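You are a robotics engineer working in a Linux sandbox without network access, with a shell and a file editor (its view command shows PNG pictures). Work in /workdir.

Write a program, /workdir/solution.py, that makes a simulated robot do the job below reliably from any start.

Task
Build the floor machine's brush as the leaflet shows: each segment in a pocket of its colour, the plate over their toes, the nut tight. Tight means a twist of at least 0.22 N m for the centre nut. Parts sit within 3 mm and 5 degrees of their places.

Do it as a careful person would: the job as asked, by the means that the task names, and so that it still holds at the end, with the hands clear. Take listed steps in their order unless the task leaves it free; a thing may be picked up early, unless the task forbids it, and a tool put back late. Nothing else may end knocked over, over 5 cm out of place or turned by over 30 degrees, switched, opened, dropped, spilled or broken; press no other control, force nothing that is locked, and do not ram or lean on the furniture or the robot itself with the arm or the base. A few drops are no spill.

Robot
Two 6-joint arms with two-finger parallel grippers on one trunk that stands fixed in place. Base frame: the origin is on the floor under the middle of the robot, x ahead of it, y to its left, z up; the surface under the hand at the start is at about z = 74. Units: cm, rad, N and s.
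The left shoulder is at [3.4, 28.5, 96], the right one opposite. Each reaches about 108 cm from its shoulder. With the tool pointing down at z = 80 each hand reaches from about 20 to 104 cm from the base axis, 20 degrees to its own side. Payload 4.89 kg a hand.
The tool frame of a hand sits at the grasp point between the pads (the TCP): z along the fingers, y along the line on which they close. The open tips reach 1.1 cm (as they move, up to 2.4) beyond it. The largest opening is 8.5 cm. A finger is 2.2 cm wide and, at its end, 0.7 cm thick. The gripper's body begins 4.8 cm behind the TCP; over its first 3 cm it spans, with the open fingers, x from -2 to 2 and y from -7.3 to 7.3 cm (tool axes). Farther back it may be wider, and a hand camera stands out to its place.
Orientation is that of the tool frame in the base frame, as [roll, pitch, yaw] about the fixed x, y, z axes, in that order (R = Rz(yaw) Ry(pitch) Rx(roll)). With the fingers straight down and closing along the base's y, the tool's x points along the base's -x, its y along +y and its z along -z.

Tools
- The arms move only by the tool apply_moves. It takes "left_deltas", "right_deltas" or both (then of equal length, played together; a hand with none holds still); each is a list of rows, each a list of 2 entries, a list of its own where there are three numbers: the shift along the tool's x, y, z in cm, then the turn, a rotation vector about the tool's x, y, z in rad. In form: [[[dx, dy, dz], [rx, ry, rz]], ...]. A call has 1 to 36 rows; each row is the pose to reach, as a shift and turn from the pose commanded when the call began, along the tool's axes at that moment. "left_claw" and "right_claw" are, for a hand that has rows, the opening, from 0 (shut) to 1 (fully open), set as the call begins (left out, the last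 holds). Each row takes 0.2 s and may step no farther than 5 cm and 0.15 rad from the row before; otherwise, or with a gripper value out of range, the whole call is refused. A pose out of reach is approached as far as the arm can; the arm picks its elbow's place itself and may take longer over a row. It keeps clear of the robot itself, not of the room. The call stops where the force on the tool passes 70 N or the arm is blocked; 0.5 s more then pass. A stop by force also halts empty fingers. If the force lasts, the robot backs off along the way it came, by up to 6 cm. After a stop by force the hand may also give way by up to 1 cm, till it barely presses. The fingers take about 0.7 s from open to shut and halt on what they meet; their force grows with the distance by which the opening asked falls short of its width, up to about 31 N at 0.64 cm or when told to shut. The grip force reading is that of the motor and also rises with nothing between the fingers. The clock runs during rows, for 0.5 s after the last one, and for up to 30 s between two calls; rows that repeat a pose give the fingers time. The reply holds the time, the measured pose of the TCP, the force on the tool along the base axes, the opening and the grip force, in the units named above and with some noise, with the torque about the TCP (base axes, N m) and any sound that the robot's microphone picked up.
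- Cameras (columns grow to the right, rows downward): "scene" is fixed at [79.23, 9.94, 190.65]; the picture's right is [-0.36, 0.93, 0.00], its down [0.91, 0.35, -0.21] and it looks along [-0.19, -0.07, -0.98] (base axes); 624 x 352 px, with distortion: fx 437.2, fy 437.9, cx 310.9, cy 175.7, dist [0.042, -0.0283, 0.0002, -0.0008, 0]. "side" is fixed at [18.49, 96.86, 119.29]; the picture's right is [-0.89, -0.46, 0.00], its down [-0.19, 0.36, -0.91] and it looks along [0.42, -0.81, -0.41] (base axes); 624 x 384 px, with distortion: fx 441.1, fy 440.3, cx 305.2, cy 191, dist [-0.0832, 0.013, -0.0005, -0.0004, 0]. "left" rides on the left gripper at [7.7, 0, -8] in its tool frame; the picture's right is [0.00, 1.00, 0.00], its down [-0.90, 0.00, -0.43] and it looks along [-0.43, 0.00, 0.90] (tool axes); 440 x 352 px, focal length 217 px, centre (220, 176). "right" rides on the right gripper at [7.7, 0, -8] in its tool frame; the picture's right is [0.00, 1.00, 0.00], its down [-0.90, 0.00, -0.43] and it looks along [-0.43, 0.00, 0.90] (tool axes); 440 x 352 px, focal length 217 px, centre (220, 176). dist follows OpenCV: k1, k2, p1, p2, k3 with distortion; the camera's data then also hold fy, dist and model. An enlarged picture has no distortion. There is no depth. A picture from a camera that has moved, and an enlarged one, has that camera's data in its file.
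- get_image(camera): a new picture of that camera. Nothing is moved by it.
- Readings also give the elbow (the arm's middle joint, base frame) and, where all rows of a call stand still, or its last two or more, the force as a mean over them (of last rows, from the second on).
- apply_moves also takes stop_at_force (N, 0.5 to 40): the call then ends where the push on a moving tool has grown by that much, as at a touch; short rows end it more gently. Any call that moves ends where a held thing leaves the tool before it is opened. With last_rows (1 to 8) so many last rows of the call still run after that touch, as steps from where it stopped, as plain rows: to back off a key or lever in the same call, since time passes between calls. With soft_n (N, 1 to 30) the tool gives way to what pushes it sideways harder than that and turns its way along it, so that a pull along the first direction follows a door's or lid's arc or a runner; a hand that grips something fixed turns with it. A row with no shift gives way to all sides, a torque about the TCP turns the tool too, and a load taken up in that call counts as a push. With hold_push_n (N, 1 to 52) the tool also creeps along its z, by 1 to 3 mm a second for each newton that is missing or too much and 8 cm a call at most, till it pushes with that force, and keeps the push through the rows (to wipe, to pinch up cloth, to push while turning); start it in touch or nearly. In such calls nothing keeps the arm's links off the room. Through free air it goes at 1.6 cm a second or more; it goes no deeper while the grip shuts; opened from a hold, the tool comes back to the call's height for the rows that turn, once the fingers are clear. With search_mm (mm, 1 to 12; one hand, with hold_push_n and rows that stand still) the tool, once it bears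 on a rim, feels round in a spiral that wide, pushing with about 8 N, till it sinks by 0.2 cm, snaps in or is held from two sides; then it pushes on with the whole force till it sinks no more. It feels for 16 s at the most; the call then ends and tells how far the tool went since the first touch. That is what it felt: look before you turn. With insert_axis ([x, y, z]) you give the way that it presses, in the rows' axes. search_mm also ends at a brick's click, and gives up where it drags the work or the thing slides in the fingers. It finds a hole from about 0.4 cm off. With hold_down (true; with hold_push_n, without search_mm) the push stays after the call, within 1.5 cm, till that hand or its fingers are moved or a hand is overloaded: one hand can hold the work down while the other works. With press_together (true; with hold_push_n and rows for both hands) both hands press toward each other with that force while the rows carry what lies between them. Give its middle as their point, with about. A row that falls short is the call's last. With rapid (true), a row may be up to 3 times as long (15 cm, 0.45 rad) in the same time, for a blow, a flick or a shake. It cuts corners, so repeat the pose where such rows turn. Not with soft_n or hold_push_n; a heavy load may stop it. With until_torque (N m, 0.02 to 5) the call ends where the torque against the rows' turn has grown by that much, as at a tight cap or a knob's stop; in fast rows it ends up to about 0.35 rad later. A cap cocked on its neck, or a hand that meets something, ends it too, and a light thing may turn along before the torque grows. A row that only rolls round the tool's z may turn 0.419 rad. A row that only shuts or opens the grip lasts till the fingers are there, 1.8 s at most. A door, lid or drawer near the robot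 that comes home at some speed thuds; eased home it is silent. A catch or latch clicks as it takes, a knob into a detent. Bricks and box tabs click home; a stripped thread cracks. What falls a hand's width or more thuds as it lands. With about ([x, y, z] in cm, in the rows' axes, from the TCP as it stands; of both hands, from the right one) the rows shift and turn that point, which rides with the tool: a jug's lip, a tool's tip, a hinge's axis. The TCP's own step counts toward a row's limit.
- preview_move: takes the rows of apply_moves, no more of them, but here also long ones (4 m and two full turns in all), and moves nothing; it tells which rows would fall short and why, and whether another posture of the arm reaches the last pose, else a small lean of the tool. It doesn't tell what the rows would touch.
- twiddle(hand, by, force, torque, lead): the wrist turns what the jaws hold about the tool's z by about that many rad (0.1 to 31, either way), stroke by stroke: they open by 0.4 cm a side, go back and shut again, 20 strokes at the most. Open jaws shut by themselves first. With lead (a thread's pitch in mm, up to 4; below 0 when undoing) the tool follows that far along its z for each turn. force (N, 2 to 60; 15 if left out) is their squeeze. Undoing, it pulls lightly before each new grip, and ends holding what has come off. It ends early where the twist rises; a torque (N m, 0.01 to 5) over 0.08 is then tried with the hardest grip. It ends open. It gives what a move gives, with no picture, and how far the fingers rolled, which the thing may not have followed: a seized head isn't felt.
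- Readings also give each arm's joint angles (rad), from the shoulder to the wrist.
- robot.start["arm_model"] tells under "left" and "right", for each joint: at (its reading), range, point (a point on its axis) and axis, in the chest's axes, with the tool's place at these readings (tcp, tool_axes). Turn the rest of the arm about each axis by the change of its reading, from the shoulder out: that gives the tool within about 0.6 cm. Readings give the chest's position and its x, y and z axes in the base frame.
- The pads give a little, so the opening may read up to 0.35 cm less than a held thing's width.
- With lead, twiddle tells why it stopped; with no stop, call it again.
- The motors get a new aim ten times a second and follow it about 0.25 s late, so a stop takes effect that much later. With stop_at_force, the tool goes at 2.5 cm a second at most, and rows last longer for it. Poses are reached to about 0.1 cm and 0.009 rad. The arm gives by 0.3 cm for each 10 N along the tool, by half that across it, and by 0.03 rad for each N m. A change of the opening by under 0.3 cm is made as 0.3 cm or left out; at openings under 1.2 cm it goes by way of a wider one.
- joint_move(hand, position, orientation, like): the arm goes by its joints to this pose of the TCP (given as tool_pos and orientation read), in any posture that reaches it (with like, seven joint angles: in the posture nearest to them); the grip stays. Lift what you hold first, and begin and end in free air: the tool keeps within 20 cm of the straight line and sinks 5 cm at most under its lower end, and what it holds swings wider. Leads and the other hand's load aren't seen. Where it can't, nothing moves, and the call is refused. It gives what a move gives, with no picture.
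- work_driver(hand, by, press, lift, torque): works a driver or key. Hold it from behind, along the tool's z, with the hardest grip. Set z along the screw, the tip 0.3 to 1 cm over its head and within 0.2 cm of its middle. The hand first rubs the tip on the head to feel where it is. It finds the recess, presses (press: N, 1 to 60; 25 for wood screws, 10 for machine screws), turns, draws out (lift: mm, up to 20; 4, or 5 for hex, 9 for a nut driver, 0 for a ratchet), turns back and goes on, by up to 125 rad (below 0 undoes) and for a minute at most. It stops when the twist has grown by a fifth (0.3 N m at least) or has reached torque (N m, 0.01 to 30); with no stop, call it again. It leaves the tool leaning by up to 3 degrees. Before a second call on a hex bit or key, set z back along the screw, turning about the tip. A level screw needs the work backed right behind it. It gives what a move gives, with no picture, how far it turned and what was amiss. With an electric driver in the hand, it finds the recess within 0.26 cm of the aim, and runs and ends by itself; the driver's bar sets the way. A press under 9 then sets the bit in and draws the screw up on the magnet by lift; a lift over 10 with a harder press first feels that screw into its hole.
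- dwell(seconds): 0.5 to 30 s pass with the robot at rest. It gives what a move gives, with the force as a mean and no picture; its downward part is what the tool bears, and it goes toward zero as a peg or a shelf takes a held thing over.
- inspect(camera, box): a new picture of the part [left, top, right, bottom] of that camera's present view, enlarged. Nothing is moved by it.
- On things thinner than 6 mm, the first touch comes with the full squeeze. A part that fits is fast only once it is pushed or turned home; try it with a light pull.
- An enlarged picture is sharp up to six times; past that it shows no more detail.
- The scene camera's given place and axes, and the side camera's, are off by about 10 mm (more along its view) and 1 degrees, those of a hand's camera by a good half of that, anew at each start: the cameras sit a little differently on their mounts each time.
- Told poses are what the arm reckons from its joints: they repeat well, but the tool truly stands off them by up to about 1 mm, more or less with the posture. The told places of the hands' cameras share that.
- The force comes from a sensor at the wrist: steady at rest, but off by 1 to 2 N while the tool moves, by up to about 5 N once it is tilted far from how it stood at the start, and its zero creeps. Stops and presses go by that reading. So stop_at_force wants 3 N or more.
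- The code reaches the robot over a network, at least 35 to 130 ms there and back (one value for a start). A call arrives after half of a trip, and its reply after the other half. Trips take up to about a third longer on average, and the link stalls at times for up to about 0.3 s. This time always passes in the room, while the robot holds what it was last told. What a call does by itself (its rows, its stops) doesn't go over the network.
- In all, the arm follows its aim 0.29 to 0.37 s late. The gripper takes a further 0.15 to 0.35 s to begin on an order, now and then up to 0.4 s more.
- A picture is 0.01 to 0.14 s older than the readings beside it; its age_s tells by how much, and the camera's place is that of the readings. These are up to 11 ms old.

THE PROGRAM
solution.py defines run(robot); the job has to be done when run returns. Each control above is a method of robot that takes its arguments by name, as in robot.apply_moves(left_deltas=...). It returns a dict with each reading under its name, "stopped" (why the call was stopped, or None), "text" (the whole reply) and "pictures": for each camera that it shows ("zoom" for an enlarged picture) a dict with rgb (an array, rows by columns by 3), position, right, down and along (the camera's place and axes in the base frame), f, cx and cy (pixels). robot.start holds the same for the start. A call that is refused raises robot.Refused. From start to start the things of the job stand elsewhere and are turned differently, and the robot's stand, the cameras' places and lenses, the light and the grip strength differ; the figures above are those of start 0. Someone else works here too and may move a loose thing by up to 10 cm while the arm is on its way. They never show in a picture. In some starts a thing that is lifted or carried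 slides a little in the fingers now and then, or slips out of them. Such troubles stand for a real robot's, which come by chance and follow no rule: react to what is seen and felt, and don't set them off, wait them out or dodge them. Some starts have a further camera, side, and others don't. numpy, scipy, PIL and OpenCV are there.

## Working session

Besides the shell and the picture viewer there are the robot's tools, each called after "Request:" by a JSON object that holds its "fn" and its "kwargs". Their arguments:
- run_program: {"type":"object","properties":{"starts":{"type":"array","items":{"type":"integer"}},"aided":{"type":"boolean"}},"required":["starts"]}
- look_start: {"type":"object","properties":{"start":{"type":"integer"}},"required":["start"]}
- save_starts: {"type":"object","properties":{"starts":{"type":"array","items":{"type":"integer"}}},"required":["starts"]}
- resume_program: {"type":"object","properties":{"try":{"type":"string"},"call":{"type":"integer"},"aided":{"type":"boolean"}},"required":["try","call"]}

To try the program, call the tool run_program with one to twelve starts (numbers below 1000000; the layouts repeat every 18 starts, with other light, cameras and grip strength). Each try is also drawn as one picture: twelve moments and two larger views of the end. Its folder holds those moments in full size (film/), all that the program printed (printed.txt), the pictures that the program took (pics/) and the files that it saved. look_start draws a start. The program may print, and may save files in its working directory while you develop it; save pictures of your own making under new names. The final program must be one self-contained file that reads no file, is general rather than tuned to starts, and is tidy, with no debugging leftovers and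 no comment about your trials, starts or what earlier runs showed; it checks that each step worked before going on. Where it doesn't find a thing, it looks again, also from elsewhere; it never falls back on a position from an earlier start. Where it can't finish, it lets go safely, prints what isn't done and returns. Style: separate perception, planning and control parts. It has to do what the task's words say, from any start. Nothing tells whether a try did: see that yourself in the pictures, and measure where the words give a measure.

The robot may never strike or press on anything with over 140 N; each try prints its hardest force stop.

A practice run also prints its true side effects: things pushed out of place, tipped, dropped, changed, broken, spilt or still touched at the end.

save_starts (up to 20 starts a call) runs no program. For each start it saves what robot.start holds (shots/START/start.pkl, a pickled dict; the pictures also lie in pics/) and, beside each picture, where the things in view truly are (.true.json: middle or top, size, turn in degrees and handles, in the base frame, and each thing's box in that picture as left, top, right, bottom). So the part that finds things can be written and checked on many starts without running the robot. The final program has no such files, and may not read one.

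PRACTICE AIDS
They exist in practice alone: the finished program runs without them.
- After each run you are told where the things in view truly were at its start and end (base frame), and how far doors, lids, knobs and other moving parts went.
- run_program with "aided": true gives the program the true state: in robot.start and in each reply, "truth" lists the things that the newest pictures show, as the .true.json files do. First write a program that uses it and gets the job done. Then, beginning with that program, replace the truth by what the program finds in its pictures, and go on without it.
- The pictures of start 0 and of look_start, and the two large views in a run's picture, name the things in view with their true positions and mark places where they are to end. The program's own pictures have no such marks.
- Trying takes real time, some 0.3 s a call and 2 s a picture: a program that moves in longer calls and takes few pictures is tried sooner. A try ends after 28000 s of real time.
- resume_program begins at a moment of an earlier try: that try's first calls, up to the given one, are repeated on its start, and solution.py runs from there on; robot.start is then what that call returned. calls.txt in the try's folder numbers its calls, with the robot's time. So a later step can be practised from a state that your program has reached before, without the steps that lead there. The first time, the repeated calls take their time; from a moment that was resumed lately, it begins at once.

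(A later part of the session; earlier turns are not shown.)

```bash
cd /workdir && cat src/5_job.py
```

```text
# ======================================================================================
# The job
# ======================================================================================

ROUNDS_PER_PART = 24
TIGHT_TORQUE = 0.32
SEGMENT_WINDOW, FINGERS_WINDOW, NUT_WINDOW = [110, 22, 330, 198], [165, 176, 275, 264], [140, 70, 300, 198]


class Job:
    """The steps of the job. `doubts` lists kinds of parts and places where they may lie amiss."""

    def __init__(self, robot):
        chest = np.eye(4)
        chest[:3, :3], chest[:3, 3] = np.transpose(robot.start["chest axes"]), robot.start["chest position"]
        self.world = World()
        self.arms = {side: Arm(robot, side) for side in ("left", "right")}
        self.planner = Planner(self.world, {side: Linkage(robot.start["arm_model"][side], chest) for side in self.arms})
        self.busy_side, self.plan, self.doubts = "left", None, []

    def build(self):
        """Works through the parts in the leaflet's order, trying anew after each setback."""
        self.get_bearings()
        fewest, rounds = math.inf, 0
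        while wanted := [kind for kind in KINDS for _ in range(self.world.wanted(kind))]:
            fewest, rounds = min(fewest, len(wanted)), 1 if len(wanted) < fewest else rounds + 1
            if rounds > ROUNDS_PER_PART:
                raise Unfinished(f"a {wanted[0]} part would not go to its place")
            try:
                self.advance(wanted[0])
            except Setback as setback:
                print(f"Setback with a {wanted[0]} part: {setback}")
                self.doubts += filter(None, [setback.doubt])

    def advance(self, kind):
        """Makes one journey with a part: to its place, or to a better spot on the table."""
        self.free_hands()
        while self.doubts:
            self.scan(*self.doubts.pop(), doubtful=True)
        self.search(kind)
        if self.world.filled and not self.world.fitted:
            self.check_segments()
        if not self.world.wanted(kind):
            return
        self.plan = self.planner.next_plan(kind, self.busy_side)
        if self.plan is None:
            raise Unfinished(f"no {kind} part was found that the hands can take")
        arm = self.engage(self.plan.side)
        self.sight_part(arm)
        self.pick_up(arm)
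        if self.plan.relay:
            self.set_down(arm)
        else:
            {"plate": self.fit_plate, "nut": self.fit_nut}.get(kind, self.fit_segment)(arm)

    def left_to_do(self):
        empty = len(POCKETS) - len(self.world.filled)
        return ([f"{empty} of the segments are not in their pockets"] * (empty > 0)
                + ["the plate is not on"] * self.world.wanted("plate")
                + ["the nut is not tight"] * self.world.wanted("nut"))

    def finish(self):
        """Sets down what is still held and draws both hands clear."""
        for arm in sorted(self.arms.values(), key=lambda arm: arm.side != self.busy_side):
            for step in (self.set_down, self.let_go, self.rest):
                try:
                    if arm.load is not None or step == self.rest:
                        step(arm)
                except (Setback, Unfinished, arm.robot.Refused) as trouble:
                    print(f"While clearing the {arm.side} hand: {trouble}")

    # ---- Moving about ----

    def go(self, arm, goal, opening=None):
        arm.follow(self.planner.route(arm.side, arm.pose, goal, arm.balls), opening)

    def go_over(self, arm, goal):
        """Carries the hand's load to a safe height above this pose of the hand."""
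        self.go(arm, self.planner.risen(arm.side, goal, arm.balls, LIFT))

    def rise(self, arm, height=LIFT):
        """Lifts the hand and its load straight up till they are this high over the table."""
        goal = self.planner.risen(arm.side, arm.pose, arm.balls, height)
        if goal[2, 3] - arm.pose[2, 3] > 1:
            arm.shift_to(goal)

    def rest(self, arm):
        goal = self.planner.rest_pose(arm.side)
        if spacing(arm.pose, goal) > 2:
            self.rise(arm)
            self.go(arm, goal)

    def engage(self, side):
        """Sends the other arm to its rest and returns this one."""
        self.rest(self.arms[other_side(side)])
        self.busy_side = side
        return self.arms[side]

    def view(self, arm, target, distance, aim, like=None):
        like = level_pose(0, 0, 0, yaw_of(arm.pose)) @ FINGERS_DOWN if like is None else like
        self.go(arm, self.planner.viewpoint(arm.side, np.asarray(target, float), distance, aim, like, arm.balls))

    def view_from(self, arm, target, distance, turn, pitch):
        """Brings the camera to bear on the target, turned and pitched so far from the arm's easiest posture."""
        easiest = self.planner.linkages[arm.side].posture(make_pose(target) @ FINGERS_DOWN)[0] + math.pi
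        like = level_pose(0, 0, 0, easiest + turn) @ FINGERS_DOWN @ make_pose(turn=(0, pitch, 0))
        self.view(arm, target, distance, 0.25, like)

    # ---- Finding out where things are ----

    def get_bearings(self):
        """Finds the disc and the leaflet, calibrates both hand cameras on the disc, and lists the parts."""
        world, pictures = self.world, []
        for x, y, lean in ((42, 28, 0.0), (50, 33, 0.35), (42, 16, 0.15), (58, 24, 0.2)):
            for arm, sign in zip(self.arms.values(), (1, -1)):
                lookout = level_pose(x, sign * y, world.table + 38, math.pi) @ FINGERS_DOWN
                self.go(arm, lookout @ make_pose(turn=(0, -lean, 0)), FULL_OPENING)
                pictures.append((arm, arm.look()))
            if len(pictures) >= 4 and self.spot_disc_and_leaflet([picture for _, picture in pictures]):
                break
        else:
            raise Unfinished("the disc and the leaflet were not both found")
        faces = [self.calibrate(self.engage(side)) for side in ("right", "left")]
        world.disc[2, 3] = np.mean(faces)
        world.table = world.leaflet[2, 3] = world.disc[2, 3] - DISC_THICKNESS
        for arm, picture in pictures:
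            picture.pose = picture.told @ arm.mount
        pictures = [picture for _, picture in pictures]
        world.leaflet = fit_outline(pictures, [LEAFLET_BOARD], world.leaflet, (2, 2, 0, 0, 0, 0.1), 2.0).pose
        self.list_parts(pictures)
        for kind in KINDS:
            self.search(kind)

    def spot_disc_and_leaflet(self, pictures):
        world = self.world
        world.leaflet = find_leaflet(pictures, world.table)
        guesses = [(picture, find_disc(picture, world.table + DISC_THICKNESS)) for picture in pictures]
        fits = [fit_outline([picture], disc_shapes(), guess, (2, 2, 0, 0, 0, 0.2), 1.5)
                for picture, guess in guesses if guess is not None]
        best = max(fits, key=lambda fit: sum(fit.agreed.values()), default=None)
        world.disc = best.pose if best and best.support("mark") > 0.4 else None
        return world.disc is not None and world.leaflet is not None

    def calibrate(self, arm):
        """Finds how the hand's camera truly sits, from several views of the disc; returns the disc's height."""
        views = ((-1.5, 0.0, (0, 5)), (-0.7, 0.45, (-4, 0)), (0.0, 0.0, (0, -7)), (0.0, 0.1, (0, 7)),
                 (0.7, -0.3, (-3, 0)), (1.5, 0.1, (0, -5)))
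        for _ in range(3):
            pictures, discs = [], []
            for turn, pitch, aside in views:
                self.view_from(arm, self.world.disc[:3, 3] + (*aside, 0), 26, turn, pitch)
                picture = arm.look()
                disc = self.rough_disc(picture)
                if disc is not None:
                    self.world.disc = disc
                    pictures.append(picture)
                    discs.append(disc)
            if len(pictures) >= 4:
                mount, disc, misfit = calibrate_camera(pictures, discs)
                if misfit < 0.6:
                    arm.mount, self.world.disc = mount, disc
                    return disc[2, 3]
        raise Unfinished(f"the {arm.side} hand's camera could not be calibrated")

    def rough_disc(self, picture):
        """The disc as found in a wide picture, with its pockets numbered as before. Or None."""
        known = self.world.disc
        disc = find_disc(picture, known[2, 3])
        if disc is None:
            return None
        return level_pose(*disc[:3, 3], yaw_of(known) + wrap(yaw_of(disc) - yaw_of(known), math.pi / 2))

    def measure_disc(self, arm, pictures, *signs):
        """Fits the disc to close pictures; returns whether the shapes named bear the fit out."""
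        world = self.world
        if arm.load is not None:
            pictures = [picture.without(placed(arm.load.shapes, picture.tool)) for picture in pictures]
        fit = fit_outline(pictures, disc_shapes(world.filled), world.disc, (1, 1, 0, 0, 0, 0.1), 0.7)
        if fit.support(*signs) < 0.6 or fit.sought.get("rim", math.inf) < 40 and "rim" in signs:
            return False
        world.disc = fit.pose
        return True

    def find_disc_again(self, arm):
        """Looks for the disc from higher up."""
        world = self.world
        self.view(arm, world.disc[:3, 3], 40, 0.1)
        picture = arm.look()
        disc = self.rough_disc(picture)
        if disc is not None:
            fits = [fit_outline([picture], disc_shapes(world.filled), disc @ level_pose(0, 0, 0, quarters * math.pi / 2),
                                (2, 2, 0, 0, 0, 0.2), 1.5) for quarters in (0, 1, -1, 2)]
            world.disc = max(fits, key=lambda fit: round(fit.support("mark", "block"), 1)).pose

    def less_leaflet(self, picture):
        return picture.without(placed([LEAFLET_BULK], self.world.leaflet))

    def standing_parts(self, picture, kind):
        """The parts of this kind that a picture shows standing on the table."""
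        world = self.world
        picture = self.less_leaflet(picture).without(placed(disc_shapes(world.filled)[1:], world.disc))
        return [part for part in find_parts(picture, kind, world.table) if spacing(part.pose, world.disc) > DISC_RADIUS]

    def list_parts(self, pictures):
        parts = [part for picture in pictures for kind in KINDS for part in self.standing_parts(picture, kind)]
        for part in sorted(parts, key=lambda part: (not part.is_segment, -part.rating)):
            self.world.note(part)

    def evidence(self, picture, kind, ignored=None):
        return Evidence(self.less_leaflet(picture), kind, self.world.shapes(ignored))

    def search(self, kind):
        """Looks all over the table and the disc till no part of this kind is missing."""
        world = self.world
        sides = (1, -1) if self.busy_side == "left" else (-1, 1)
        offsets = [(x, side * y) for side in sides for x, y in ((-8, 22), (-5, 45), (18, 45), (18, 25))]
        for x, y in [*offsets, (0, 0), (-20, 0)]:
            if world.lacks(kind):
                self.scan(kind, world.disc[:3, 3] + (x, y, 0))
        if world.lacks(kind):
            self.survey(self.engage(self.busy_side), kind, world.disc[:3, 3] + 3 * UP, [])

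    def scan(self, kind, place, doubtful=False):
        """Looks down on a place and surveys what lies there unaccounted for."""
        world = self.world
        arm = self.engage(self.busy_side if doubtful or abs(place[1]) < 12 else "left" if place[1] > 0 else "right")
        self.rise(arm, LIFT + 6)
        try:
            self.view_from(arm, (*place[:2], world.table), 34, 0.0, 0.1)
        except Setback:
            return
        picture = arm.look()
        self.measure_disc(arm, [picture], "rim")
        world.loose = [part for part in world.loose if not is_gone(picture, part)]
        for sought in dict.fromkeys((kind, *COLOURS)):
            evidence = self.evidence(picture, sought)
            if sought == "plate" and world.lacks(sought) and evidence.rate(world.clamping_plate()) > 0.4:
                self.take_in(replace(world.clamping_plate(), surveyed=True, fallen=True))
            spots = [part.middle for part in self.standing_parts(picture, sought) if sought not in COLOURS]
            for spot in spots + evidence.spots(world.table, world.disc):
                nearby = doubtful and sought in COLOURS and np.linalg.norm(spot[:2] - place[:2]) < 12
                if nearby or world.lacks(sought):
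                    self.survey(arm, sought, spot, [picture])

    def survey(self, arm, kind, spot, pictures):
        """Looks at a spot from three sides and takes in the part that lies there, if one does."""
        if abs(spot[1]) > 25:
            arm = self.engage("left" if spot[1] > 0 else "right")
        for turn in (0.0, -1.9, 1.9):
            try:
                self.view_from(arm, spot, 24, turn, -0.25)
            except Setback:
                continue
            pictures = [*pictures, arm.look(NUT_WINDOW if kind == "nut" else None)]
        if len(pictures) > 1:
            part = locate_part([self.evidence(picture, kind) for picture in pictures], kind, spot, self.world.table)
            if part is not None:
                self.take_in(part)

    def take_in(self, part):
        """Notes a part that was found: as fitted if it looks and feels to be in its place, else as loose."""
        world = self.world
        world.forget_at(part)
        name, home = world.home_under(part) or (None, None)
        if home is not None and abs(self.feel_top(part.kind, home, self.arms)) < 0.2:
            (world.filled if part.is_segment else world.fitted).add(name)
        else:
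            world.note_surveyed(part)

    def feel_top(self, kind, place, sides):
        """Feels for the top of a part that should be in this place; returns by how much it stands too high."""
        side, contact = self.planner.touch_pose(kind, place, sides)
        arm = self.engage(side)
        self.rise(arm)
        self.go(arm, self.planner.risen(side, contact, arm.balls, LIFT + 2), TOUCHES[kind][0])
        arm.set_fingers(TOUCHES[kind][0])
        arm.lower(contact, 4)
        excess = arm.pose[2, 3] - contact[2, 3]
        self.rise(arm, LIFT + 2)
        return excess

    # ---- Taking parts up and setting them down ----

    def lose_track(self, part, reason):
        """Forgets where the part is, and returns a setback that has it sought."""
        self.world.loose.remove(part)
        return Setback(reason, (part.kind, part.middle))

    def sight_part(self, arm):
        """Hovers over the part till it shows where expected, and fits the plan to it as seen there."""
        world = self.world
        for _ in range(4):
            part = self.plan.part
            self.go(arm, self.plan.hover, self.plan.grip.opening)
            picture = arm.look()
            standing = [] if part.fallen else self.standing_parts(picture, part.kind)
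            seen = min(standing, key=lambda other: spacing(other.pose, part.pose), default=None)
            if seen is None or spacing(seen.pose, part.pose) > 2.5:
                least = 0.25 if part.is_segment else -0.2
                if part.surveyed and self.evidence(picture, part.kind, part).rate(part) > least:
                    return
                break
            if not part.is_segment:
                seen.pose = level_pose(*seen.pose[:3, 3], yaw_of(part.pose))
            world.loose[world.loose.index(part)] = seen
            self.plan = replace(self.plan, part=seen)
            if spacing(seen.pose, part.pose) < 1.2 and angle_between(seen.pose, part.pose) < 0.2:
                if self.planner.pick_cost(self.plan) < math.inf:
                    return
            plan = self.planner.plan(seen, self.plan.pocket)
            if plan is None or plan.side != arm.side:
                raise Setback("it lies otherwise than it seemed")
            self.plan = plan
        raise self.lose_track(self.plan.part, "it is not where it was")

    def pick_up(self, arm):
        plan = self.plan
        arm.shift_to(plan.grasp @ make_pose((0, 0, -6)))
        touched = arm.feel_to(plan.grasp, 6, 0.35)
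        if touched and plan.part.fallen and np.linalg.norm(arm.pose[:3, 3] - plan.grasp[:3, 3]) < 0.5:
            arm.shift_to(arm.pose @ make_pose((0, 0, -0.4)))
            touched = False
        if touched or not arm.take(plan.grip):
            arm.set_fingers(plan.grip.opening)
            arm.shift_to(plan.hover)
            raise self.lose_track(plan.part, "the fingers met something" if touched else "the fingers missed it")
        self.world.loose.remove(plan.part)
        arm.shift_to(plan.lifted)
        self.rise(arm)

    def set_down(self, arm):
        """Lays the held part on a free spot of the table."""
        self.rise(arm)
        spot = self.planner.free_spot(self.plan)
        if spot is None:
            raise Unfinished("there is no free spot to set a part down")
        part, goal = Part(arm.load.kind, spot), spot @ self.plan.grip.held
        self.go_over(arm, goal)
        arm.lower(goal, 4)
        arm.release()
        if self.plan.part.fallen:
            self.doubts.append((part.kind, part.middle))
        else:
            self.world.note(part)
        arm.shift_to(arm.pose @ make_pose((0, 0, -LIFT)))

    def let_go(self, arm):
        """Lowers the held part onto whatever is under it and opens the fingers."""
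        arm.feel_to(shifted(arm.pose, (self.world.table + 2 - arm.pose[2, 3]) * UP), 4, 0.5)
        arm.release()

    def free_hands(self):
        for arm in self.arms.values():
            if arm.load is not None:
                self.set_down(arm)

    # ---- Fitting parts ----

    def measure_hold(self, arm, picture):
        """Finds where the part sits in the fingers, and makes sure that it has not slid far."""
        planned = picture.tool @ np.linalg.inv(self.plan.grip.held)
        fit = fit_held(picture, arm.load.kind, planned, (0.5, 0.5, 0, 0, 0, 0))
        support, slack = {"plate": (0.5, 0.4), "nut": (0.5, 0.2)}.get(arm.load.kind, (0.8, 0.4))
        if fit.support("block", "toe", "hole", "ring") < support or spacing(fit.pose, planned) > slack:
            raise Setback("it has slid in the fingers")
        arm.load.pose = relative(picture.tool, fit.pose)

    def press_home(self, arm, place, clear, slack):
        """Lowers the held part into its place from `clear` above, feeling for it if need be.

        Returns whether it then bears on something within `slack` of the right height.
        """
        goal = place @ np.linalg.inv(arm.load.pose)
        self.go_over(arm, goal)
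        arm.lower(goal, 7, clear)
        if slack < arm.pose[2, 3] - goal[2, 3] < clear - 0.2:
            arm.feel_for_hole(9, 3)
            if arm.pose[2, 3] - goal[2, 3] > slack:
                arm.feel_to(shifted(arm.pose, (goal[2, 3] - 0.9 - arm.pose[2, 3]) * UP), 12, 0.15)
        return -0.4 < arm.pose[2, 3] - goal[2, 3] <= slack

    def fit_segment(self, arm):
        world, pocket = self.world, self.plan.pocket
        for _ in range(2):
            mark = transform(world.disc, mark_shape(pocket).corners.mean(axis=0))
            self.view(arm, mark, 21.5, 0.05, world.disc @ seat(pocket) @ self.plan.grip.held)
            picture = arm.look(SEGMENT_WINDOW)
            self.measure_hold(arm, picture)
            if not self.measure_disc(arm, [picture], f"mark {pocket}"):
                self.find_disc_again(arm)
            elif self.press_home(arm, world.disc @ seat(pocket) @ make_pose((0.06, 0, 0)), 1.3, 0.15):
                arm.release()
                world.filled.add(pocket)
                return
            self.rise(arm)
        raise Setback("it would not go into its pocket")

    def check_segments(self):
        """Looks down on the whole disc and makes sure that each filled pocket holds its segment upright."""
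        world, arm = self.world, self.engage(self.busy_side)
        self.rise(arm)
        self.view(arm, world.disc[:3, 3], 34, 0.18)
        picture = arm.look()
        if not self.measure_disc(arm, [picture], "rim"):
            self.find_disc_again(arm)
            picture = arm.look()
        for colour in COLOURS:
            ratings = {pocket: self.evidence(picture, colour, pocket).rate(world.seated(pocket))
                       for pocket in world.filled if pocket_colour(pocket) == colour}
            worst = min(ratings, key=ratings.get, default=None)
            stray = not world.lacks(colour) and self.evidence(picture, colour).area_over(world.disc) > 2
            if ratings and (stray or ratings[worst] < -0.3):
                world.filled.remove(worst)
                raise Setback(f"a {colour} segment is not upright in its pocket", (colour, world.seated(worst).middle))

    def fit_on_stud(self, arm, height, clear, slack):
        """Puts the held plate or nut over the stud, down to this height above the disc's face."""
        world = self.world
        for _ in range(3):
            self.measure_hold(arm, arm.look(FINGERS_WINDOW))
            place = self.planner.stud_place(arm.side, arm.pose, self.plan.grip, height)
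            self.go_over(arm, place @ self.plan.grip.held)
            if not self.measure_disc(arm, [arm.look()], "rim"):
                self.find_disc_again(arm)
            if self.press_home(arm, level_pose(*world.disc[:2, 3], place[2, 3], yaw_of(place)), clear, slack):
                return
            self.rise(arm)
        raise Setback("it would not go over the stud")

    def fit_plate(self, arm):
        self.fit_on_stud(arm, TOE_HEIGHT, STUD_HEIGHT - TOE_HEIGHT + 0.5, 0.25)
        arm.release()
        self.world.fitted.add("plate")
        self.rise(arm)

    def fit_nut(self, arm):
        """Starts the nut on the stud and screws it tight; backs it off and goes on if it binds too high."""
        start = STUD_HEIGHT - 0.6
        self.fit_on_stud(arm, start, 1.1, 0.3)
        top, travel = arm.pose[2, 3], start - TOE_HEIGHT - PLATE_HEIGHT
        for _ in range(3):
            tight = self.screw_down(arm, top, travel)
            around, opening = arm.pose, arm.width
            gap = self.feel_top("nut", shifted(self.world.disc, (TOE_HEIGHT + PLATE_HEIGHT) * UP), [arm.side])
            if tight and abs(gap) < 0.25:
                self.world.fitted.add("nut")
                return
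            if gap < -0.25:
                raise Setback("it is not on the stud", ("nut", self.world.disc[:3, 3]))
            self.go(arm, self.planner.risen(arm.side, around, arm.balls, LIFT + 2), opening)
            arm.feel_to(around, 6, 0.35)
            arm.twist(-7, 1.0)
            top, travel = arm.pose[2, 3], gap + 0.14
        raise Unfinished("the nut did not come tight")

    def screw_down(self, arm, top, travel):
        """Turns the nut, following it down from `top`; returns whether it stood firm against the torque."""
        turned = 0.0
        for _ in range(6):
            rolled, met = arm.twist(20, TIGHT_TORQUE)
            if met and rolled < 0.5:
                return True
            turned += rolled
            sunk = min(turned / (2 * math.pi) * THREAD_PITCH_MM / 10, travel)
            arm.shift_to(shifted(arm.pose, (top - sunk - arm.pose[2, 3]) * UP))
        return False


def run(robot):
    job = Job(robot)
    try:
        job.build()
    except (Unfinished, Setback, robot.Refused) as trouble:
        print(f"Stopped: {trouble}")
    finally:
        job.finish()
    missing = job.left_to_do()
    print("Not done: " + "; ".join(missing) if missing else "The brush is built.")
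```

```bash
cd /workdir && cat src/4_control.py
```

```text
# ======================================================================================
# Control
# ======================================================================================

STILL = [[0.0, 0.0, 0.0], [0.0, 0.0, 0.0]]


class Arm:
    """One arm with its gripper and camera. `load` is the part in the hand, posed in the tool's frame."""

    def __init__(self, robot, side):
        self.robot, self.side, self.readings = robot, side, dict(robot.start)
        self.mount, self.offset = np.eye(4), np.zeros(3)
        self.load, self.load_width = None, 0.0
        self.tint = table_tint(robot.start["pictures"][side]["rgb"])

    @property
    def pose(self):
        """The tool's pose, in the frame in which its camera measures."""
        turn = Rotation.from_euler("xyz", self.readings[f"{self.side}_orientation"]).as_rotvec()
        return make_pose(self.offset + self.readings[f"{self.side}_tool_pos"], turn)

    @property
    def width(self):
        return self.readings[f"{self.side}_width"]

    @property
    def balls(self):
        return hand_balls(self.width, self.load)

    def look(self, window=None):
        """A picture from the hand's camera, of the whole view or of a window in it, less the gripper."""
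        if window is None:
            shot = self.robot.get_image(camera=self.side)["pictures"][self.side]
        else:
            shot = self.robot.inspect(camera=self.side, box=window)["pictures"]["zoom"]
        picture = Picture(shot, self.tint, self.mount)
        self.offset = self.offset + 0.5 * np.clip(picture.tool[:3, 3] - self.pose[:3, 3], -0.15, 0.15)
        return picture.without(placed(hand_shapes(self.width), picture.tool), 0.1)

    def send(self, rows, **options):
        """Plays rows; returns why they were stopped, or None."""
        reply = self.robot.apply_moves(**{f"{self.side}_deltas": rows}, **options)
        self.readings.update(reply)
        if self.load is not None:
            self.check_hold()
        return reply["stopped"]

    def check_hold(self):
        """The fingers close further when a segment slides off its block, and right up when a part is gone."""
        closed_by, self.load_width = self.load_width - self.width, self.width
        if self.width < 1.0:
            kind, self.load = self.load.kind, None
            raise Setback("it slipped out of the fingers", (kind, self.pose[:3, 3]))
        if closed_by > (0.2 if self.load.is_segment else 0.6):
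            raise Setback("it has slid in the fingers")

    def play(self, poses, **options):
        start = self.pose
        steps = [relative(start, pose) for pose in poses]
        return self.send([[step[:3, 3].tolist(), turn_of(step).tolist()] for step in steps], **options)

    def claw(self, opening):
        return {} if opening is None else {f"{self.side}_claw": min(opening / FULL_OPENING, 1.0)}

    def follow(self, poses, opening=None):
        """Moves through free air and comes to rest at the last pose."""
        while poses:
            count = 34 if all(angle_between(self.pose, pose) < 2.4 for pose in poses[:34]) else 18
            batch, poses = poses[:count], poses[count:]
            stopped = self.play(batch + batch[-1:] * 2, **self.claw(opening))
            if stopped or np.linalg.norm(self.pose[:3, 3] - batch[-1][:3, 3]) > 1.0:
                raise Setback(f"the {self.side} arm did not get there ({stopped})")

    def line(self, goal, stride):
        start = self.pose
        step = relative(start, goal)
        rows = math.ceil(np.clip(max(np.linalg.norm(step[:3, 3]) / stride, angle_between(start, goal) / 0.1), 1, 34))
        return [start @ make_pose(share * step[:3, 3], share * turn_of(step)) for share in np.arange(1, rows + 1) / rows]

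    def shift_to(self, goal, stride=2.5, opening=None):
        self.follow(self.line(goal, stride), opening)

    def feel_to(self, goal, force, stride):
        """Goes toward the goal till it meets this force; returns whether it did."""
        return bool(self.play(self.line(goal, stride), stop_at_force=force))

    def lower(self, goal, force, slow_from=1.5):
        """Goes down to the goal and a little past it, slowly at the end; returns whether it met this force."""
        return (self.feel_to(shifted(goal, slow_from * UP), max(force, 6), 0.4)
                or self.feel_to(shifted(goal, -0.8 * UP), force, 0.15))

    def feel_for_hole(self, force, radius_mm):
        """Presses straight down and feels round in a spiral till the part sinks in."""
        down = (self.pose[:3, :3].T @ -UP).tolist()
        self.send([STILL] * 20, hold_push_n=force, search_mm=radius_mm, insert_axis=down)

    def set_fingers(self, opening):
        self.send([STILL] * 5, **self.claw(opening))

    def take(self, grip):
        """Shuts the fingers; returns whether they hold something as wide as the grip expects."""
        self.set_fingers(0)
        if abs(self.width - grip.width) > (0.45 if grip.suits_assembly else 0.7):
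            return False
        self.load, self.load_width = Part(grip.kind, np.linalg.inv(grip.held)), self.width
        return True

    def release(self):
        self.load = None
        self.set_fingers(self.width + 1.3)

    def twist(self, by, torque):
        """Screws the nut by that angle; returns how far the fingers rolled and whether the torque was met."""
        self.load = None
        reply = self.robot.twiddle(hand=self.side, by=by, force=15, torque=torque,
                                   lead=math.copysign(THREAD_PITCH_MM, by))
        self.readings.update(reply)
        return abs(reply.get("fingers rolled", 0.0)), "torque" in (reply["stopped"] or "")
```

```bash
cd /workdir && cat src/3_planning.py
```

```text
# ======================================================================================
# Planning
# ======================================================================================

FINGERS_DOWN = make_pose(turn=(math.pi, 0, 0))
PAD_HALF_WIDTH, PAD_THICKNESS = 1.1, 0.7
HELD_WIDTH = {"red": 3.0, "blue": 3.0, "plate": 3.2, "nut": 3.7}
TIP_HEIGHT = {"red": 0.9, "blue": 0.9, "plate": 0.55, "nut": 0.4}
TOUCHES = {"red": (0, SEGMENT_HEIGHT), "blue": (0, SEGMENT_HEIGHT), "plate": (5.2, 0.3), "nut": (0, NUT_HEIGHT)}
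LIFT, LONGEST_SLIDE = 8.0, 4.2
LEAST_ROOM, AMPLE_ROOM = 0.3, 3.0
STEEPEST_LEAN = 1.07
ROW_SHIFT, ROW_TURN = 4.5, 0.13
RELAY_COST = 100.0


class Setback(Exception):
    """A step went wrong; it may be tried anew. `doubt` names a kind of part and a place to look for it."""

    def __init__(self, reason, doubt=None):
        super().__init__(reason)
        self.doubt = doubt


class Unfinished(Exception):
    """The job cannot go on."""


def other_side(side):
    return "left" if side == "right" else "right"


def lean_of(tool):
    """The angle between the fingers and straight down."""
    return math.acos(np.clip(-tool[2, 2], -1, 1))


def quarters_off(pose):
    """By how many quarter turns a part in this pose is off upright."""
    return round(1 - pose[2, 2])


class Linkage:
    """An arm's build, read from the robot's model of it."""

    def __init__(self, model, chest):
        points, axes = transform(chest, model["point"]), np.asarray(model["axis"]) @ chest[:3, :3].T
        tool, across = transform(chest, model["tcp"]), axes[1]
        self.base = points[0]
        self.length = sum(np.linalg.norm(np.cross(points[b] - points[a], across)) for a, b in ((1, 3), (3, 4)))
        self.link = abs((points[4] - points[6]) @ axes[5])
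        self.hand = abs((tool - points[5]) @ axes[6])
        self.offset = (points[6] - self.base) @ across
        self.roll_limit = model["range"][6][1]

    def posture(self, pose):
        """The azimuth of the arm's plane, the wrist's roll, and the place of the link behind the wrist."""
        wrist = pose[:3, 3] - self.hand * pose[:3, 2]
        out = wrist - self.base
        azimuth = math.atan2(out[1], out[0]) - math.asin(self.offset / max(math.hypot(*out[:2]), 20.0))
        link = unit(np.cross(pose[:3, 2], (-math.sin(azimuth), math.cos(azimuth), 0)))
        return azimuth, math.atan2(-link @ pose[:3, 1], -link @ pose[:3, 0]), wrist - self.link * link

    def spare(self, pose):
        """How far the pose lies within the arm's reach and its wrist's range, roughly in cm."""
        _, roll, knuckle = self.posture(pose)
        span = math.sqrt(max(np.sum((knuckle - self.base) ** 2) - self.offset ** 2, 0))
        return min(1.5 * (self.length - span), span - 15, 12 * (self.roll_limit - 0.04 - abs(roll)))

    def glide(self, start, goal):
        """Poses one row apart from start to goal; the hand turns the way that the wrist's range allows."""
        tilts, headings = [], []
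        for pose in (start, goal):
            axis = np.cross(-UP, pose[:3, 2])
            tilts.append(axis / np.sinc(lean_of(pose) / math.pi))
            natural = sum(self.posture(pose)[:2]) + math.pi
            headings.append(natural + wrap(yaw_of(make_pose(turn=-tilts[-1]) @ pose) - natural))
        ends = np.column_stack([(start[:3, 3], goal[:3, 3]), tilts, headings])
        change = ends[1] - ends[0]
        rows = math.ceil(max(np.linalg.norm(change[:3]) / ROW_SHIFT, 1e-6,
                             (np.linalg.norm(change[3:6]) + abs(change[6])) / ROW_TURN))
        return [make_pose(at[:3], at[3:6]) @ level_pose(0, 0, 0, at[6]) @ FINGERS_DOWN
                for at in np.linspace(*ends, rows + 1)[1:]]


@dataclass
class Grip:
    """A way to hold a part.

    `tool` is the hand's pose in the part's frame as the fingers close, and `held` once the part has
    settled between them.
    """

    kind: str
    tool: np.ndarray
    held: np.ndarray
    width: float
    opening: float
    effort: float
    suits_assembly: bool = False

    def rests(self):
        """The poses over a level spot in which this grip can lay the part down; upright comes first."""
        axis = np.array([1, 0, 0]) if self.kind in COLOURS else self.held[:3, 1]
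        corners = np.vstack([shape.corners for shape in shapes_of(self.kind)])
        balls, rests = hand_balls(self.width), []
        for quarters in (0,) if self.kind == "plate" else (0, 1, -1, 2):
            rest = make_pose(turn=axis * quarters * math.pi / 2)
            rest[:3, 3] = -np.r_[transform(rest, middle_of(self.kind))[:2], transform(rest, corners)[:, 2].min()]
            tool = rest @ self.held
            clear = np.all(transform(tool, balls[:, :3])[:, 2] > 1.2 * balls[:, 3])
            if abs(tool[2, 1]) < 0.01 and lean_of(tool) < STEEPEST_LEAN and clear:
                rests.append(rest)
        return rests


def top_grip(kind, heading, pitch=0.0, roll=0.0):
    """A grip from above on a segment's block, the plate's boss or the nut's rim."""
    width = HELD_WIDTH[kind]

    def tool(roll):
        tips = (TIP_HEIGHT[kind] - 0.65 * (roll != 0 and kind in COLOURS) + PAD_HALF_WIDTH * abs(math.sin(pitch))
                + (width / 2 + PAD_THICKNESS) * abs(math.sin(roll)))
        return (level_pose(middle_of(kind)[0], 0, tips, heading) @ FINGERS_DOWN @ make_pose(turn=(0, pitch, 0))
                @ make_pose(turn=(roll, 0, 0)) @ make_pose((0, 0, -tip_reach(width))))

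    return Grip(kind, tool(roll), tool(0.0), width, width + 2 + 4 * abs(roll), 20 * abs(pitch) + 35 * abs(roll),
                roll == 0 and (pitch == 0 or kind in COLOURS))


def top_grips(kind):
    headings = (0, math.pi) if kind in COLOURS else np.arange(16) * math.pi / 8
    leans = itertools.product((0, -0.12, 0.12, -0.24, 0.24, -0.36, 0.36), (0, -0.12, 0.12, -0.22, 0.22))
    grips = [top_grip(kind, heading, *lean) for lean in leans for heading in headings]
    return sorted(grips, key=lambda grip: grip.effort)


def tumble_grips(kind):
    """Grips from every side, for a part that has fallen."""
    if kind in COLOURS:
        spans = [((1, 0, 0), 7.4, (BLOCK_MIDDLE, 0, 3.2), 0)]
        spans += [(axis, width, middle_of(kind) + (along, 0, 0), 2 + abs(along))
                  for axis, width in (((0, 1, 0), 2.7), ((0, 0, 1), SEGMENT_HEIGHT)) for along in (0, -2.5, 2.5)]
    elif kind == "nut":
        spans = [(axis, HELD_WIDTH[kind], (0, 0, height), 0)
                 for axis in cylinder(1, 0, sides=24)[:12] for height in (0.35, NUT_HEIGHT - 0.35)]
    else:
        return top_grips(kind)
    grips = []
    for (axis, width, pinch, effort), way, (depth, shallow) in itertools.product(spans, (1, -1), ((0.4, 0), (-0.3, 8))):
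        closing = way * np.array(axis, float)
        fingers = unit(np.cross(closing, (1, 0, 0) if abs(axis[2]) else UP))
        start = np.eye(4)
        start[:3] = np.column_stack([np.cross(closing, fingers), closing, fingers, pinch])
        for swing in np.radians(np.arange(0, 360, 7.5 if width > 7 else 15)):
            tool = start @ make_pose(turn=(0, swing, 0)) @ make_pose((0, 0, depth - tip_reach(width)))
            if kind in COLOURS or not shallow:
                grips.append(Grip(kind, tool, tool, width, min(width + 1.8, FULL_OPENING), 6 + effort + shallow))
    return grips


def hand_balls(opening, load=None):
    """Balls (x, y, z, radius) in the tool's frame that cover the hand, its camera and the part in it.

    A segment gets room below it, since it may slide down to its bristles' ends and still be held.
    """
    half, tip = opening / 2, tip_reach(opening)
    finger = [(-0.55, half + 0.35, tip - 0.62, 0.6), (0.55, half + 0.35, tip - 0.62, 0.6),
              (0, half + 0.5, tip - 2.6, 1.0), (0, half + 1.6, tip - 5.5, 1.8), (0, min(half + 1.8, 5.2), -6.3, 2.2)]
    balls = [(x, side * y, z, radius) for x, y, z, radius in finger for side in (-1, 1)]
    balls += [(0, 0, -9, 4.3), (0, 0, -14, 4.5), (0, 0, -19, 5), (0, 0, -25, 6.5)]
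    balls += [(7.9, 0, -9.2, 3.3), (5, 0, -12, 2.5)]
    if load is not None:
        if load.is_segment:
            centres, radius = transform(load.pose, list(itertools.product((-3, 0, 3), [0], (1.5, 3.6)))), 1.6
            centres = np.vstack([centres, centres + (0, 0, LONGEST_SLIDE - 0.8)])
        else:
            centres, radius = transform(load.pose, cylinder(4.2 if load.kind == "plate" else 1.1, 0.8, sides=10)), 0.9
        balls += [(*centre, radius) for centre in centres]
    return np.array(balls)


def gaps_to_part(part, points):
    length, width, height, rounding = {"plate": (0, 0, PLATE_HEIGHT, PLATE_RADIUS),
                                       "nut": (0, 0, NUT_HEIGHT, 1.9)}.get(part.kind, (9, 3, SEGMENT_HEIGHT, 0))
    local = transform(np.linalg.inv(part.pose), points) - (0, 0, height / 2)
    beyond = np.maximum(np.abs(local) - np.array([length, width, height]) / 2, 0)
    return np.hypot(np.maximum(np.hypot(beyond[:, 0], beyond[:, 1]) - rounding, 0), beyond[:, 2])


@dataclass
class World:
    """What is known of the table and the things on it. `fitted` holds "plate" and "nut" once these are."""

    table: float = NOMINAL_TABLE
    disc: np.ndarray = None
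    leaflet: np.ndarray = None
    loose: list = field(default_factory=list)
    filled: set = field(default_factory=set)
    fitted: set = field(default_factory=set)
    places: list = field(default_factory=list)

    def loose_of(self, kind):
        return [part for part in self.loose if part.kind == kind]

    def empty_pockets(self, colour):
        return [pocket for pocket in POCKETS if pocket_colour(pocket) == colour and pocket not in self.filled]

    def seated(self, pocket):
        return Part(pocket_colour(pocket), self.disc @ seat(pocket))

    def clamping_plate(self):
        return Part("plate", shifted(self.disc, TOE_HEIGHT * UP))

    def wanted(self, kind):
        """How many parts of this kind are still to be fitted."""
        return len(self.empty_pockets(kind)) if kind in COLOURS else int(kind not in self.fitted)

    def lacks(self, kind):
        return len(self.loose_of(kind)) < self.wanted(kind)

    def shapes(self, ignored=None):
        """The placed shapes of the disc and of all known parts, but for one loose part or one pocket's segment."""
        parts = [part for part in self.loose if part is not ignored] + [self.clamping_plate()] * bool(self.fitted)
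        disc = placed(disc_shapes(self.filled - {ignored}), self.disc)
        return disc + [shape for part in parts for shape in part.shapes]

    def note(self, part):
        """Takes in a part, unless one is known to lie there."""
        if all(np.linalg.norm(other.middle - part.middle) > 3 for other in self.loose):
            self.loose.append(part)
            self.places.append(part.pose[:2, 3])

    def forget_at(self, part):
        """Forgets what was thought to lie where this part has been found."""
        self.loose = [other for other in self.loose if np.linalg.norm(other.middle - part.middle) > 2.2]
        self.filled = {pocket for pocket in self.filled if pocket_colour(pocket) != part.kind
                       or np.linalg.norm(self.seated(pocket).middle - part.middle) > 3}

    def home_under(self, part):
        """The pocket, or "plate", if the part seems to lie in that place on the disc. Else None."""
        homes = {pocket: self.seated(pocket) for pocket in self.empty_pockets(part.kind)}
        if part.kind == "plate":
            homes = {"plate": self.clamping_plate()}
        for name, home in homes.items():
            alike = np.abs(np.diag(relative(home.pose, part.pose)))[0 if part.is_segment else 2] > 0.96
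            if alike and part.pose[2, 2] > 0.95 and np.linalg.norm((part.middle - home.middle) * (1, 1, 0.6)) < 0.8:
                return name, home.pose
        return None

    def note_surveyed(self, part):
        """Takes in a surveyed part, as standing on the table or as fallen."""
        upright = part.pose[2, 2] > (0.9 if part.kind == "nut" else 0.99)
        if upright and abs(part.pose[2, 3] - self.table) < 0.4:
            x, y = (part.middle - part.pose[:3, 0] * middle_of(part.kind)[0])[:2]
            part = Part(part.kind, level_pose(x, y, self.table, yaw_of(part.pose)), surveyed=True)
        self.loose.append(replace(part, rating=math.inf))

    def gaps_to_floor(self, points):
        """Each point's distance from the table, the disc with its walls, the stud and the fitted plate."""
        gaps = points[:, 2] - self.table
        if self.disc is not None:
            x, y, z = transform(np.linalg.inv(self.disc), points).T
            out = np.hypot(x, y)
            aside = out * np.abs(np.sin(wrap(np.arctan2(y, x), math.pi / 4)))
            tiers = [(out - DISC_RADIUS, 0), (out - STUD_RADIUS, STUD_HEIGHT),
                     (np.maximum(aside - POCKET_HALF_WIDTH, out - DISC_RADIUS), WALL_HEIGHT)]
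            if self.fitted:
                tiers += [(out - PLATE_RADIUS, TOE_HEIGHT + 0.3), (out - BOSS_RADIUS, TOE_HEIGHT + PLATE_HEIGHT)]
            for beyond, height in tiers:
                gaps = np.minimum(gaps, np.hypot(np.maximum(beyond, 0), np.maximum(z - height, 0)))
        return gaps

    def gaps_to_leaflet(self, points):
        """Each point's distance from the leaflet and the wall behind it."""
        if self.leaflet is None:
            return np.full(len(points), np.inf)
        x, y, z = transform(np.linalg.inv(self.leaflet), points).T
        front = (LEAFLET_SLANT * z - LEAFLET_HEIGHT * x) / math.hypot(LEAFLET_SLANT, LEAFLET_HEIGHT)
        profile, side = np.maximum(front, z - LEAFLET_HEIGHT), np.abs(y) - LEAFLET_HALF_WIDTH
        return np.minimum(np.hypot(np.maximum(profile, 0), np.maximum(side, 0)) - 0.7,
                          self.leaflet[0, 3] + LEAFLET_DEPTH - points[:, 0])

    def gaps_to_parts(self, points, ignored=None):
        """Each point's distance from the nearest loose or seated part."""
        parts = self.loose + [self.seated(pocket) for pocket in self.filled]
        near = [part for part in parts
                if part is not ignored and np.linalg.norm(points - part.pose[:3, 3], axis=1).min() < 18]
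        return np.min([np.full(len(points), np.inf)] + [gaps_to_part(part, points) for part in near], axis=0)


@dataclass
class Plan:
    """One part's next journey: into a pocket, onto the stud, or, as a relay, to a free spot on the table.

    `rest` is the way in which it is to be laid down there.
    """

    cost: float
    side: str
    part: Part
    grip: Grip
    rest: np.ndarray
    pocket: int = None
    relay: bool = False

    @property
    def grasp(self):
        return self.part.pose @ self.grip.tool

    @property
    def hover(self):
        return self.grasp @ make_pose((0, 0, -LIFT))

    @property
    def lifted(self):
        return shifted(self.grasp, LIFT * UP) if self.part.fallen else self.hover


class Planner:
    """Chooses arms, grips, viewpoints and routes that are within reach and clear of things."""

    def __init__(self, world, linkages):
        self.world, self.linkages = world, linkages
        self.top_grips = {kind: top_grips(kind) for kind in KINDS}
        self.tumble_grips = functools.cache(tumble_grips)

    def rest_pose(self, side):
        base = self.linkages[side].base
        return level_pose(base[0] + 30, base[1] * 1.25, self.world.table + 34, math.pi) @ FINGERS_DOWN

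    def risen(self, side, pose, balls, height):
        """The pose lifted till all the balls are this high over the table, and drawn in if reach demands it."""
        linkage = self.linkages[side]
        lowest = np.min(transform(pose, balls[:, :3])[:, 2] - balls[:, 3])
        goal = shifted(pose, max(self.world.table + height - lowest, 0) * UP)
        inward = unit(linkage.base - goal[:3, 3]) * (1, 1, 0)
        return next((shifted(goal, back * inward) for back in range(8)
                     if linkage.spare(shifted(goal, back * inward)) > 0), goal)

    def room(self, side, pose, balls, ignored=None, height=-np.inf):
        """The least of the arm's spare reach and the hand's distance from things, up to AMPLE_ROOM."""
        linkage, world = self.linkages[side], self.world
        spare = min(linkage.spare(pose), AMPLE_ROOM)
        if spare < LEAST_ROOM:
            return spare
        points, radii = np.vstack([transform(pose, balls[:, :3]), linkage.posture(pose)[2]]), np.r_[balls[:, 3], 6.5]
        over_floor = np.min(world.gaps_to_floor(points) - 1.15 * radii)
        if over_floor < 0:
            return over_floor
        resting = self.rest_pose(other_side(side))[:3, 3] + 12 * UP
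        gaps = [world.gaps_to_leaflet(points), points[:, 2] - world.table - height,
                np.linalg.norm(points - resting, axis=1) - 18]
        return min(spare, np.min(gaps - radii), 0.5 + 2 * np.min(world.gaps_to_parts(points, ignored) - radii))

    def strain(self, side, poses, opening, ignored=None):
        """A cost that grows as the room at these poses shrinks; infinite where there is none."""
        cost, balls = 0.0, hand_balls(opening)
        for pose in poses:
            room = self.room(side, pose, balls, ignored)
            if room < LEAST_ROOM:
                return math.inf
            cost = max(cost, (AMPLE_ROOM - room) ** 2)
        return cost

    def pick_cost(self, plan):
        cost = self.strain(plan.side, (plan.grasp, plan.hover), plan.grip.opening, plan.part)
        if plan.part.fallen and cost < math.inf:
            on_the_way = [plan.grasp @ make_pose((0, 0, -back)) for back in (2, 4.5)]
            cost = max(cost, self.strain(plan.side, on_the_way, plan.grip.opening, plan.part),
                       self.strain(plan.side, (plan.grasp, plan.lifted), plan.grip.width, plan.part))
        return cost

    def place_cost(self, side, place, grip, ignored=None):
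        pose = place @ grip.held
        above = shifted(pose, (self.world.table + LIFT - place[2, 3]) * UP)
        return self.strain(side, (pose, above), min(grip.width + 1.3, FULL_OPENING), ignored)

    def stud_cost(self, side, part):
        above = shifted(self.world.disc, STUD_HEIGHT * UP)
        return min(self.place_cost(side, above, top_grip(part.kind, k * math.pi / 2), part) for k in range(4))

    def stud_place(self, side, pose, grip, height):
        """The held part's pose on the stud, turned so that the hand has room and need not turn far from `pose`."""
        heading = yaw_of(pose @ np.linalg.inv(grip.held))
        places = {turn: level_pose(*self.world.disc[:2, 3], self.world.disc[2, 3] + height, heading + turn)
                  for turn in np.arange(-7, 9) * math.pi / 8}
        return places[min(places, key=lambda turn: self.place_cost(side, places[turn], grip) + 0.3 * abs(turn))]

    def touch_pose(self, kind, place, sides):
        """One of these arms, and its pose in which the fingers just bear on a part that is in this place."""
        opening, top = TOUCHES[kind]
        options = [(grip.effort + self.place_cost(side, place, grip), side, grip)
                   for side in sides for grip in self.top_grips[kind] if grip.suits_assembly]
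        cost, side, grip = min(options, key=lambda option: option[0])
        if cost == math.inf:
            raise Setback("it cannot be reached")
        pose = place @ grip.held @ make_pose((0, 0, tip_reach(grip.width) - tip_reach(opening)))
        return side, shifted(pose, (top - TIP_HEIGHT[kind]) * UP)

    def crossing_cost(self, side, part):
        return 0.05 * abs(part.pose[1, 3] - self.linkages[side].base[1])

    def direct_plan(self, part, pocket):
        """The cheapest way for one hand to take a standing part to its place, or None."""
        best = None
        for side in self.linkages:
            onward = None if part.is_segment else self.stud_cost(side, part)
            for grip in (grip for grip in self.top_grips[part.kind] if grip.suits_assembly):
                if onward == math.inf or (best and grip.effort > best.cost):
                    break
                plan = Plan(grip.effort + self.crossing_cost(side, part), side, part, grip, grip.rests[0], pocket)
                plan.cost += self.pick_cost(plan)
                if plan.cost < math.inf:
                    plan.cost += self.place_cost(side, self.world.disc @ seat(pocket), grip) if onward is None else onward
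                if plan.cost < (best.cost if best else math.inf):
                    best = plan
        return best

    def relay_plan(self, part, pocket):
        """The cheapest way to pick the part up at all, so as to set it down better, upright if it can be. Or None."""
        options = []
        for grip in self.tumble_grips(part.kind) if part.fallen else self.top_grips[part.kind]:
            lean = lean_of(part.pose @ grip.tool)
            for rest in grip.rests if lean < STEEPEST_LEAN else ():
                effort = grip.effort + part.fallen * 8 * (lean ** 2 + lean_of(rest @ grip.held) ** 2)
                options.append((RELAY_COST * (1 + quarters_off(rest)) + effort, grip, rest))
        best = None
        for (effort, grip, rest), side in itertools.product(sorted(options, key=lambda entry: entry[0]), self.linkages):
            if best and effort > best.cost:
                break
            plan = Plan(effort + self.crossing_cost(side, part), side, part, grip, rest, pocket, relay=True)
            plan.cost += self.pick_cost(plan)
            if plan.cost < (best.cost if best else math.inf):
                best = plan
        return best

    def plan(self, part, pocket):
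        return (None if part.fallen else self.direct_plan(part, pocket)) or self.relay_plan(part, pocket)

    def next_plan(self, kind, busy_side):
        """What to do next for this kind of part, or None.

        Fallen parts come first. Else the pockets are shared out at least cost, and the arm at work goes on.
        """
        pockets = self.world.empty_pockets(kind) if kind in COLOURS else [None]
        rescues = (self.relay_plan(part, pockets[0] if part.kind == kind else None)
                   for part in self.world.loose if part.fallen)
        rescue = next(filter(None, rescues), None)
        if rescue:
            return rescue
        parts = sorted(self.world.loose_of(kind), key=lambda part: -part.rating)[:len(pockets)]
        plans = {(part, pocket): self.plan(part, pocket) for part in parts for pocket in pockets}
        shares = ([plans[pair] for pair in zip(parts, order)] for order in itertools.permutations(pockets))
        share = min(shares, key=lambda share: sum(plan.cost if plan else 9 * RELAY_COST for plan in share))
        return min(filter(None, share), key=lambda plan: (plan.relay, plan.side != busy_side, plan.cost), default=None)

    def onward_cost(self, kind, pose, pocket):
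        """What it would cost to take a part on from this pose on the table."""
        part = Part(kind, pose, fallen=quarters_off(pose) > 0)
        if part.is_segment and pocket is None:
            pocket = min(self.world.empty_pockets(kind), default=COLOURS.index(kind))
        plan = self.relay_plan(part, pocket) if part.fallen else self.direct_plan(part, pocket)
        return plan.cost - quarters_off(pose) * RELAY_COST if plan else 2 * RELAY_COST

    def free_spot(self, plan):
        """The pose in which the hand can lay its part on the table so that it can be taken on from there. Or None."""
        world, near = self.world, plan.part.pose
        hull = cv2.convexHull(np.array([*world.places, world.disc[:2, 3]], np.float32))
        points = np.array([(x, y, world.table + 1) for x in np.arange(*WORK_AREA[:2], 3.0)
                           for y in np.arange(*WORK_AREA[2:], 3.0) if cv2.pointPolygonTest(hull, (x, y), True) > -2])
        gaps = np.min([world.gaps_to_leaflet(points), world.gaps_to_parts(points),
                       np.linalg.norm(points[:, :2] - world.disc[:2, 3], axis=1) - DISC_RADIUS], axis=0)
        costs = 0.15 * np.linalg.norm(points - near[:3, 3], axis=1) + 2 * np.maximum(9 - gaps, 0)
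        heading = yaw_of(near) - yaw_of(plan.rest)
        best, best_cost = None, math.inf
        for rank, index in enumerate(index for index in np.argsort(costs) if gaps[index] > 6):
            if costs[index] > best_cost or rank > (24 if best_cost < RELAY_COST else 120):
                break
            for turn in np.arange(-3, 5) * math.pi / 4:
                spot = level_pose(*points[index, :2], world.table, heading + turn) @ plan.rest
                cost = costs[index] + 0.3 * abs(turn) + self.place_cost(plan.side, spot, plan.grip)
                if cost < best_cost:
                    cost += self.onward_cost(plan.part.kind, spot, plan.pocket)
                if cost < best_cost:
                    best, best_cost = spot, cost
        return best

    def viewpoint(self, side, target, distance, aim, like, balls):
        """A pose much like `like` whose camera has the target at this distance, `aim` off the fingers' direction."""
        lean_axis = unit(np.cross(target - self.linkages[side].base, UP))
        changes = itertools.product((0, 0.12, 0.25, 0.4, 0.55, 0.7), np.arange(-7, 9) * math.pi / 8, (1, 1.15, 1.35))
        best, best_cost = None, math.inf
        for effort, lean, turn, farther in sorted((10 * a + 3 * abs(b) + 12 * (c - 1), a, b, c) for a, b, c in changes):
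            if effort > best_cost:
                break
            pose = make_pose(turn=lean * lean_axis) @ level_pose(0, 0, 0, turn) @ like
            sight = CAMERA[:3, 3] + distance * farther * np.array([-math.sin(aim), 0, math.cos(aim)])
            pose[:3, 3] = target - pose[:3, :3] @ sight
            room = self.room(side, pose, balls, height=4)
            if room > 2 * LEAST_ROOM and effort + (AMPLE_ROOM - room) ** 2 < best_cost:
                best, best_cost = pose, effort + (AMPLE_ROOM - room) ** 2
        if best is None:
            raise Setback("no place to look from")
        return best

    def route(self, side, start, goal, balls):
        """Poses from start to goal: straight if that is clear, else drawn back toward the robot or higher."""
        needed = min(1.2, *(self.room(side, end, balls) - 0.25 for end in (start, goal)))
        farthest = max(start[0, 3], goal[0, 3])
        for rise, back in itertools.product((0, 3, 10), (0, 8, 16, 26, 38)):
            vias = [shifted(end, (min(farthest - back - end[0, 3], 0), 0, rise)) for end in (start, goal)]
            stops = [start, *vias, goal] if rise or back else [start, goal]
            poses = [pose for a, b in zip(stops, stops[1:]) for pose in self.linkages[side].glide(a, b)]
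            if all(self.room(side, pose, balls) >= needed for pose in poses):
                return poses
        raise Setback("no clear way there")
```

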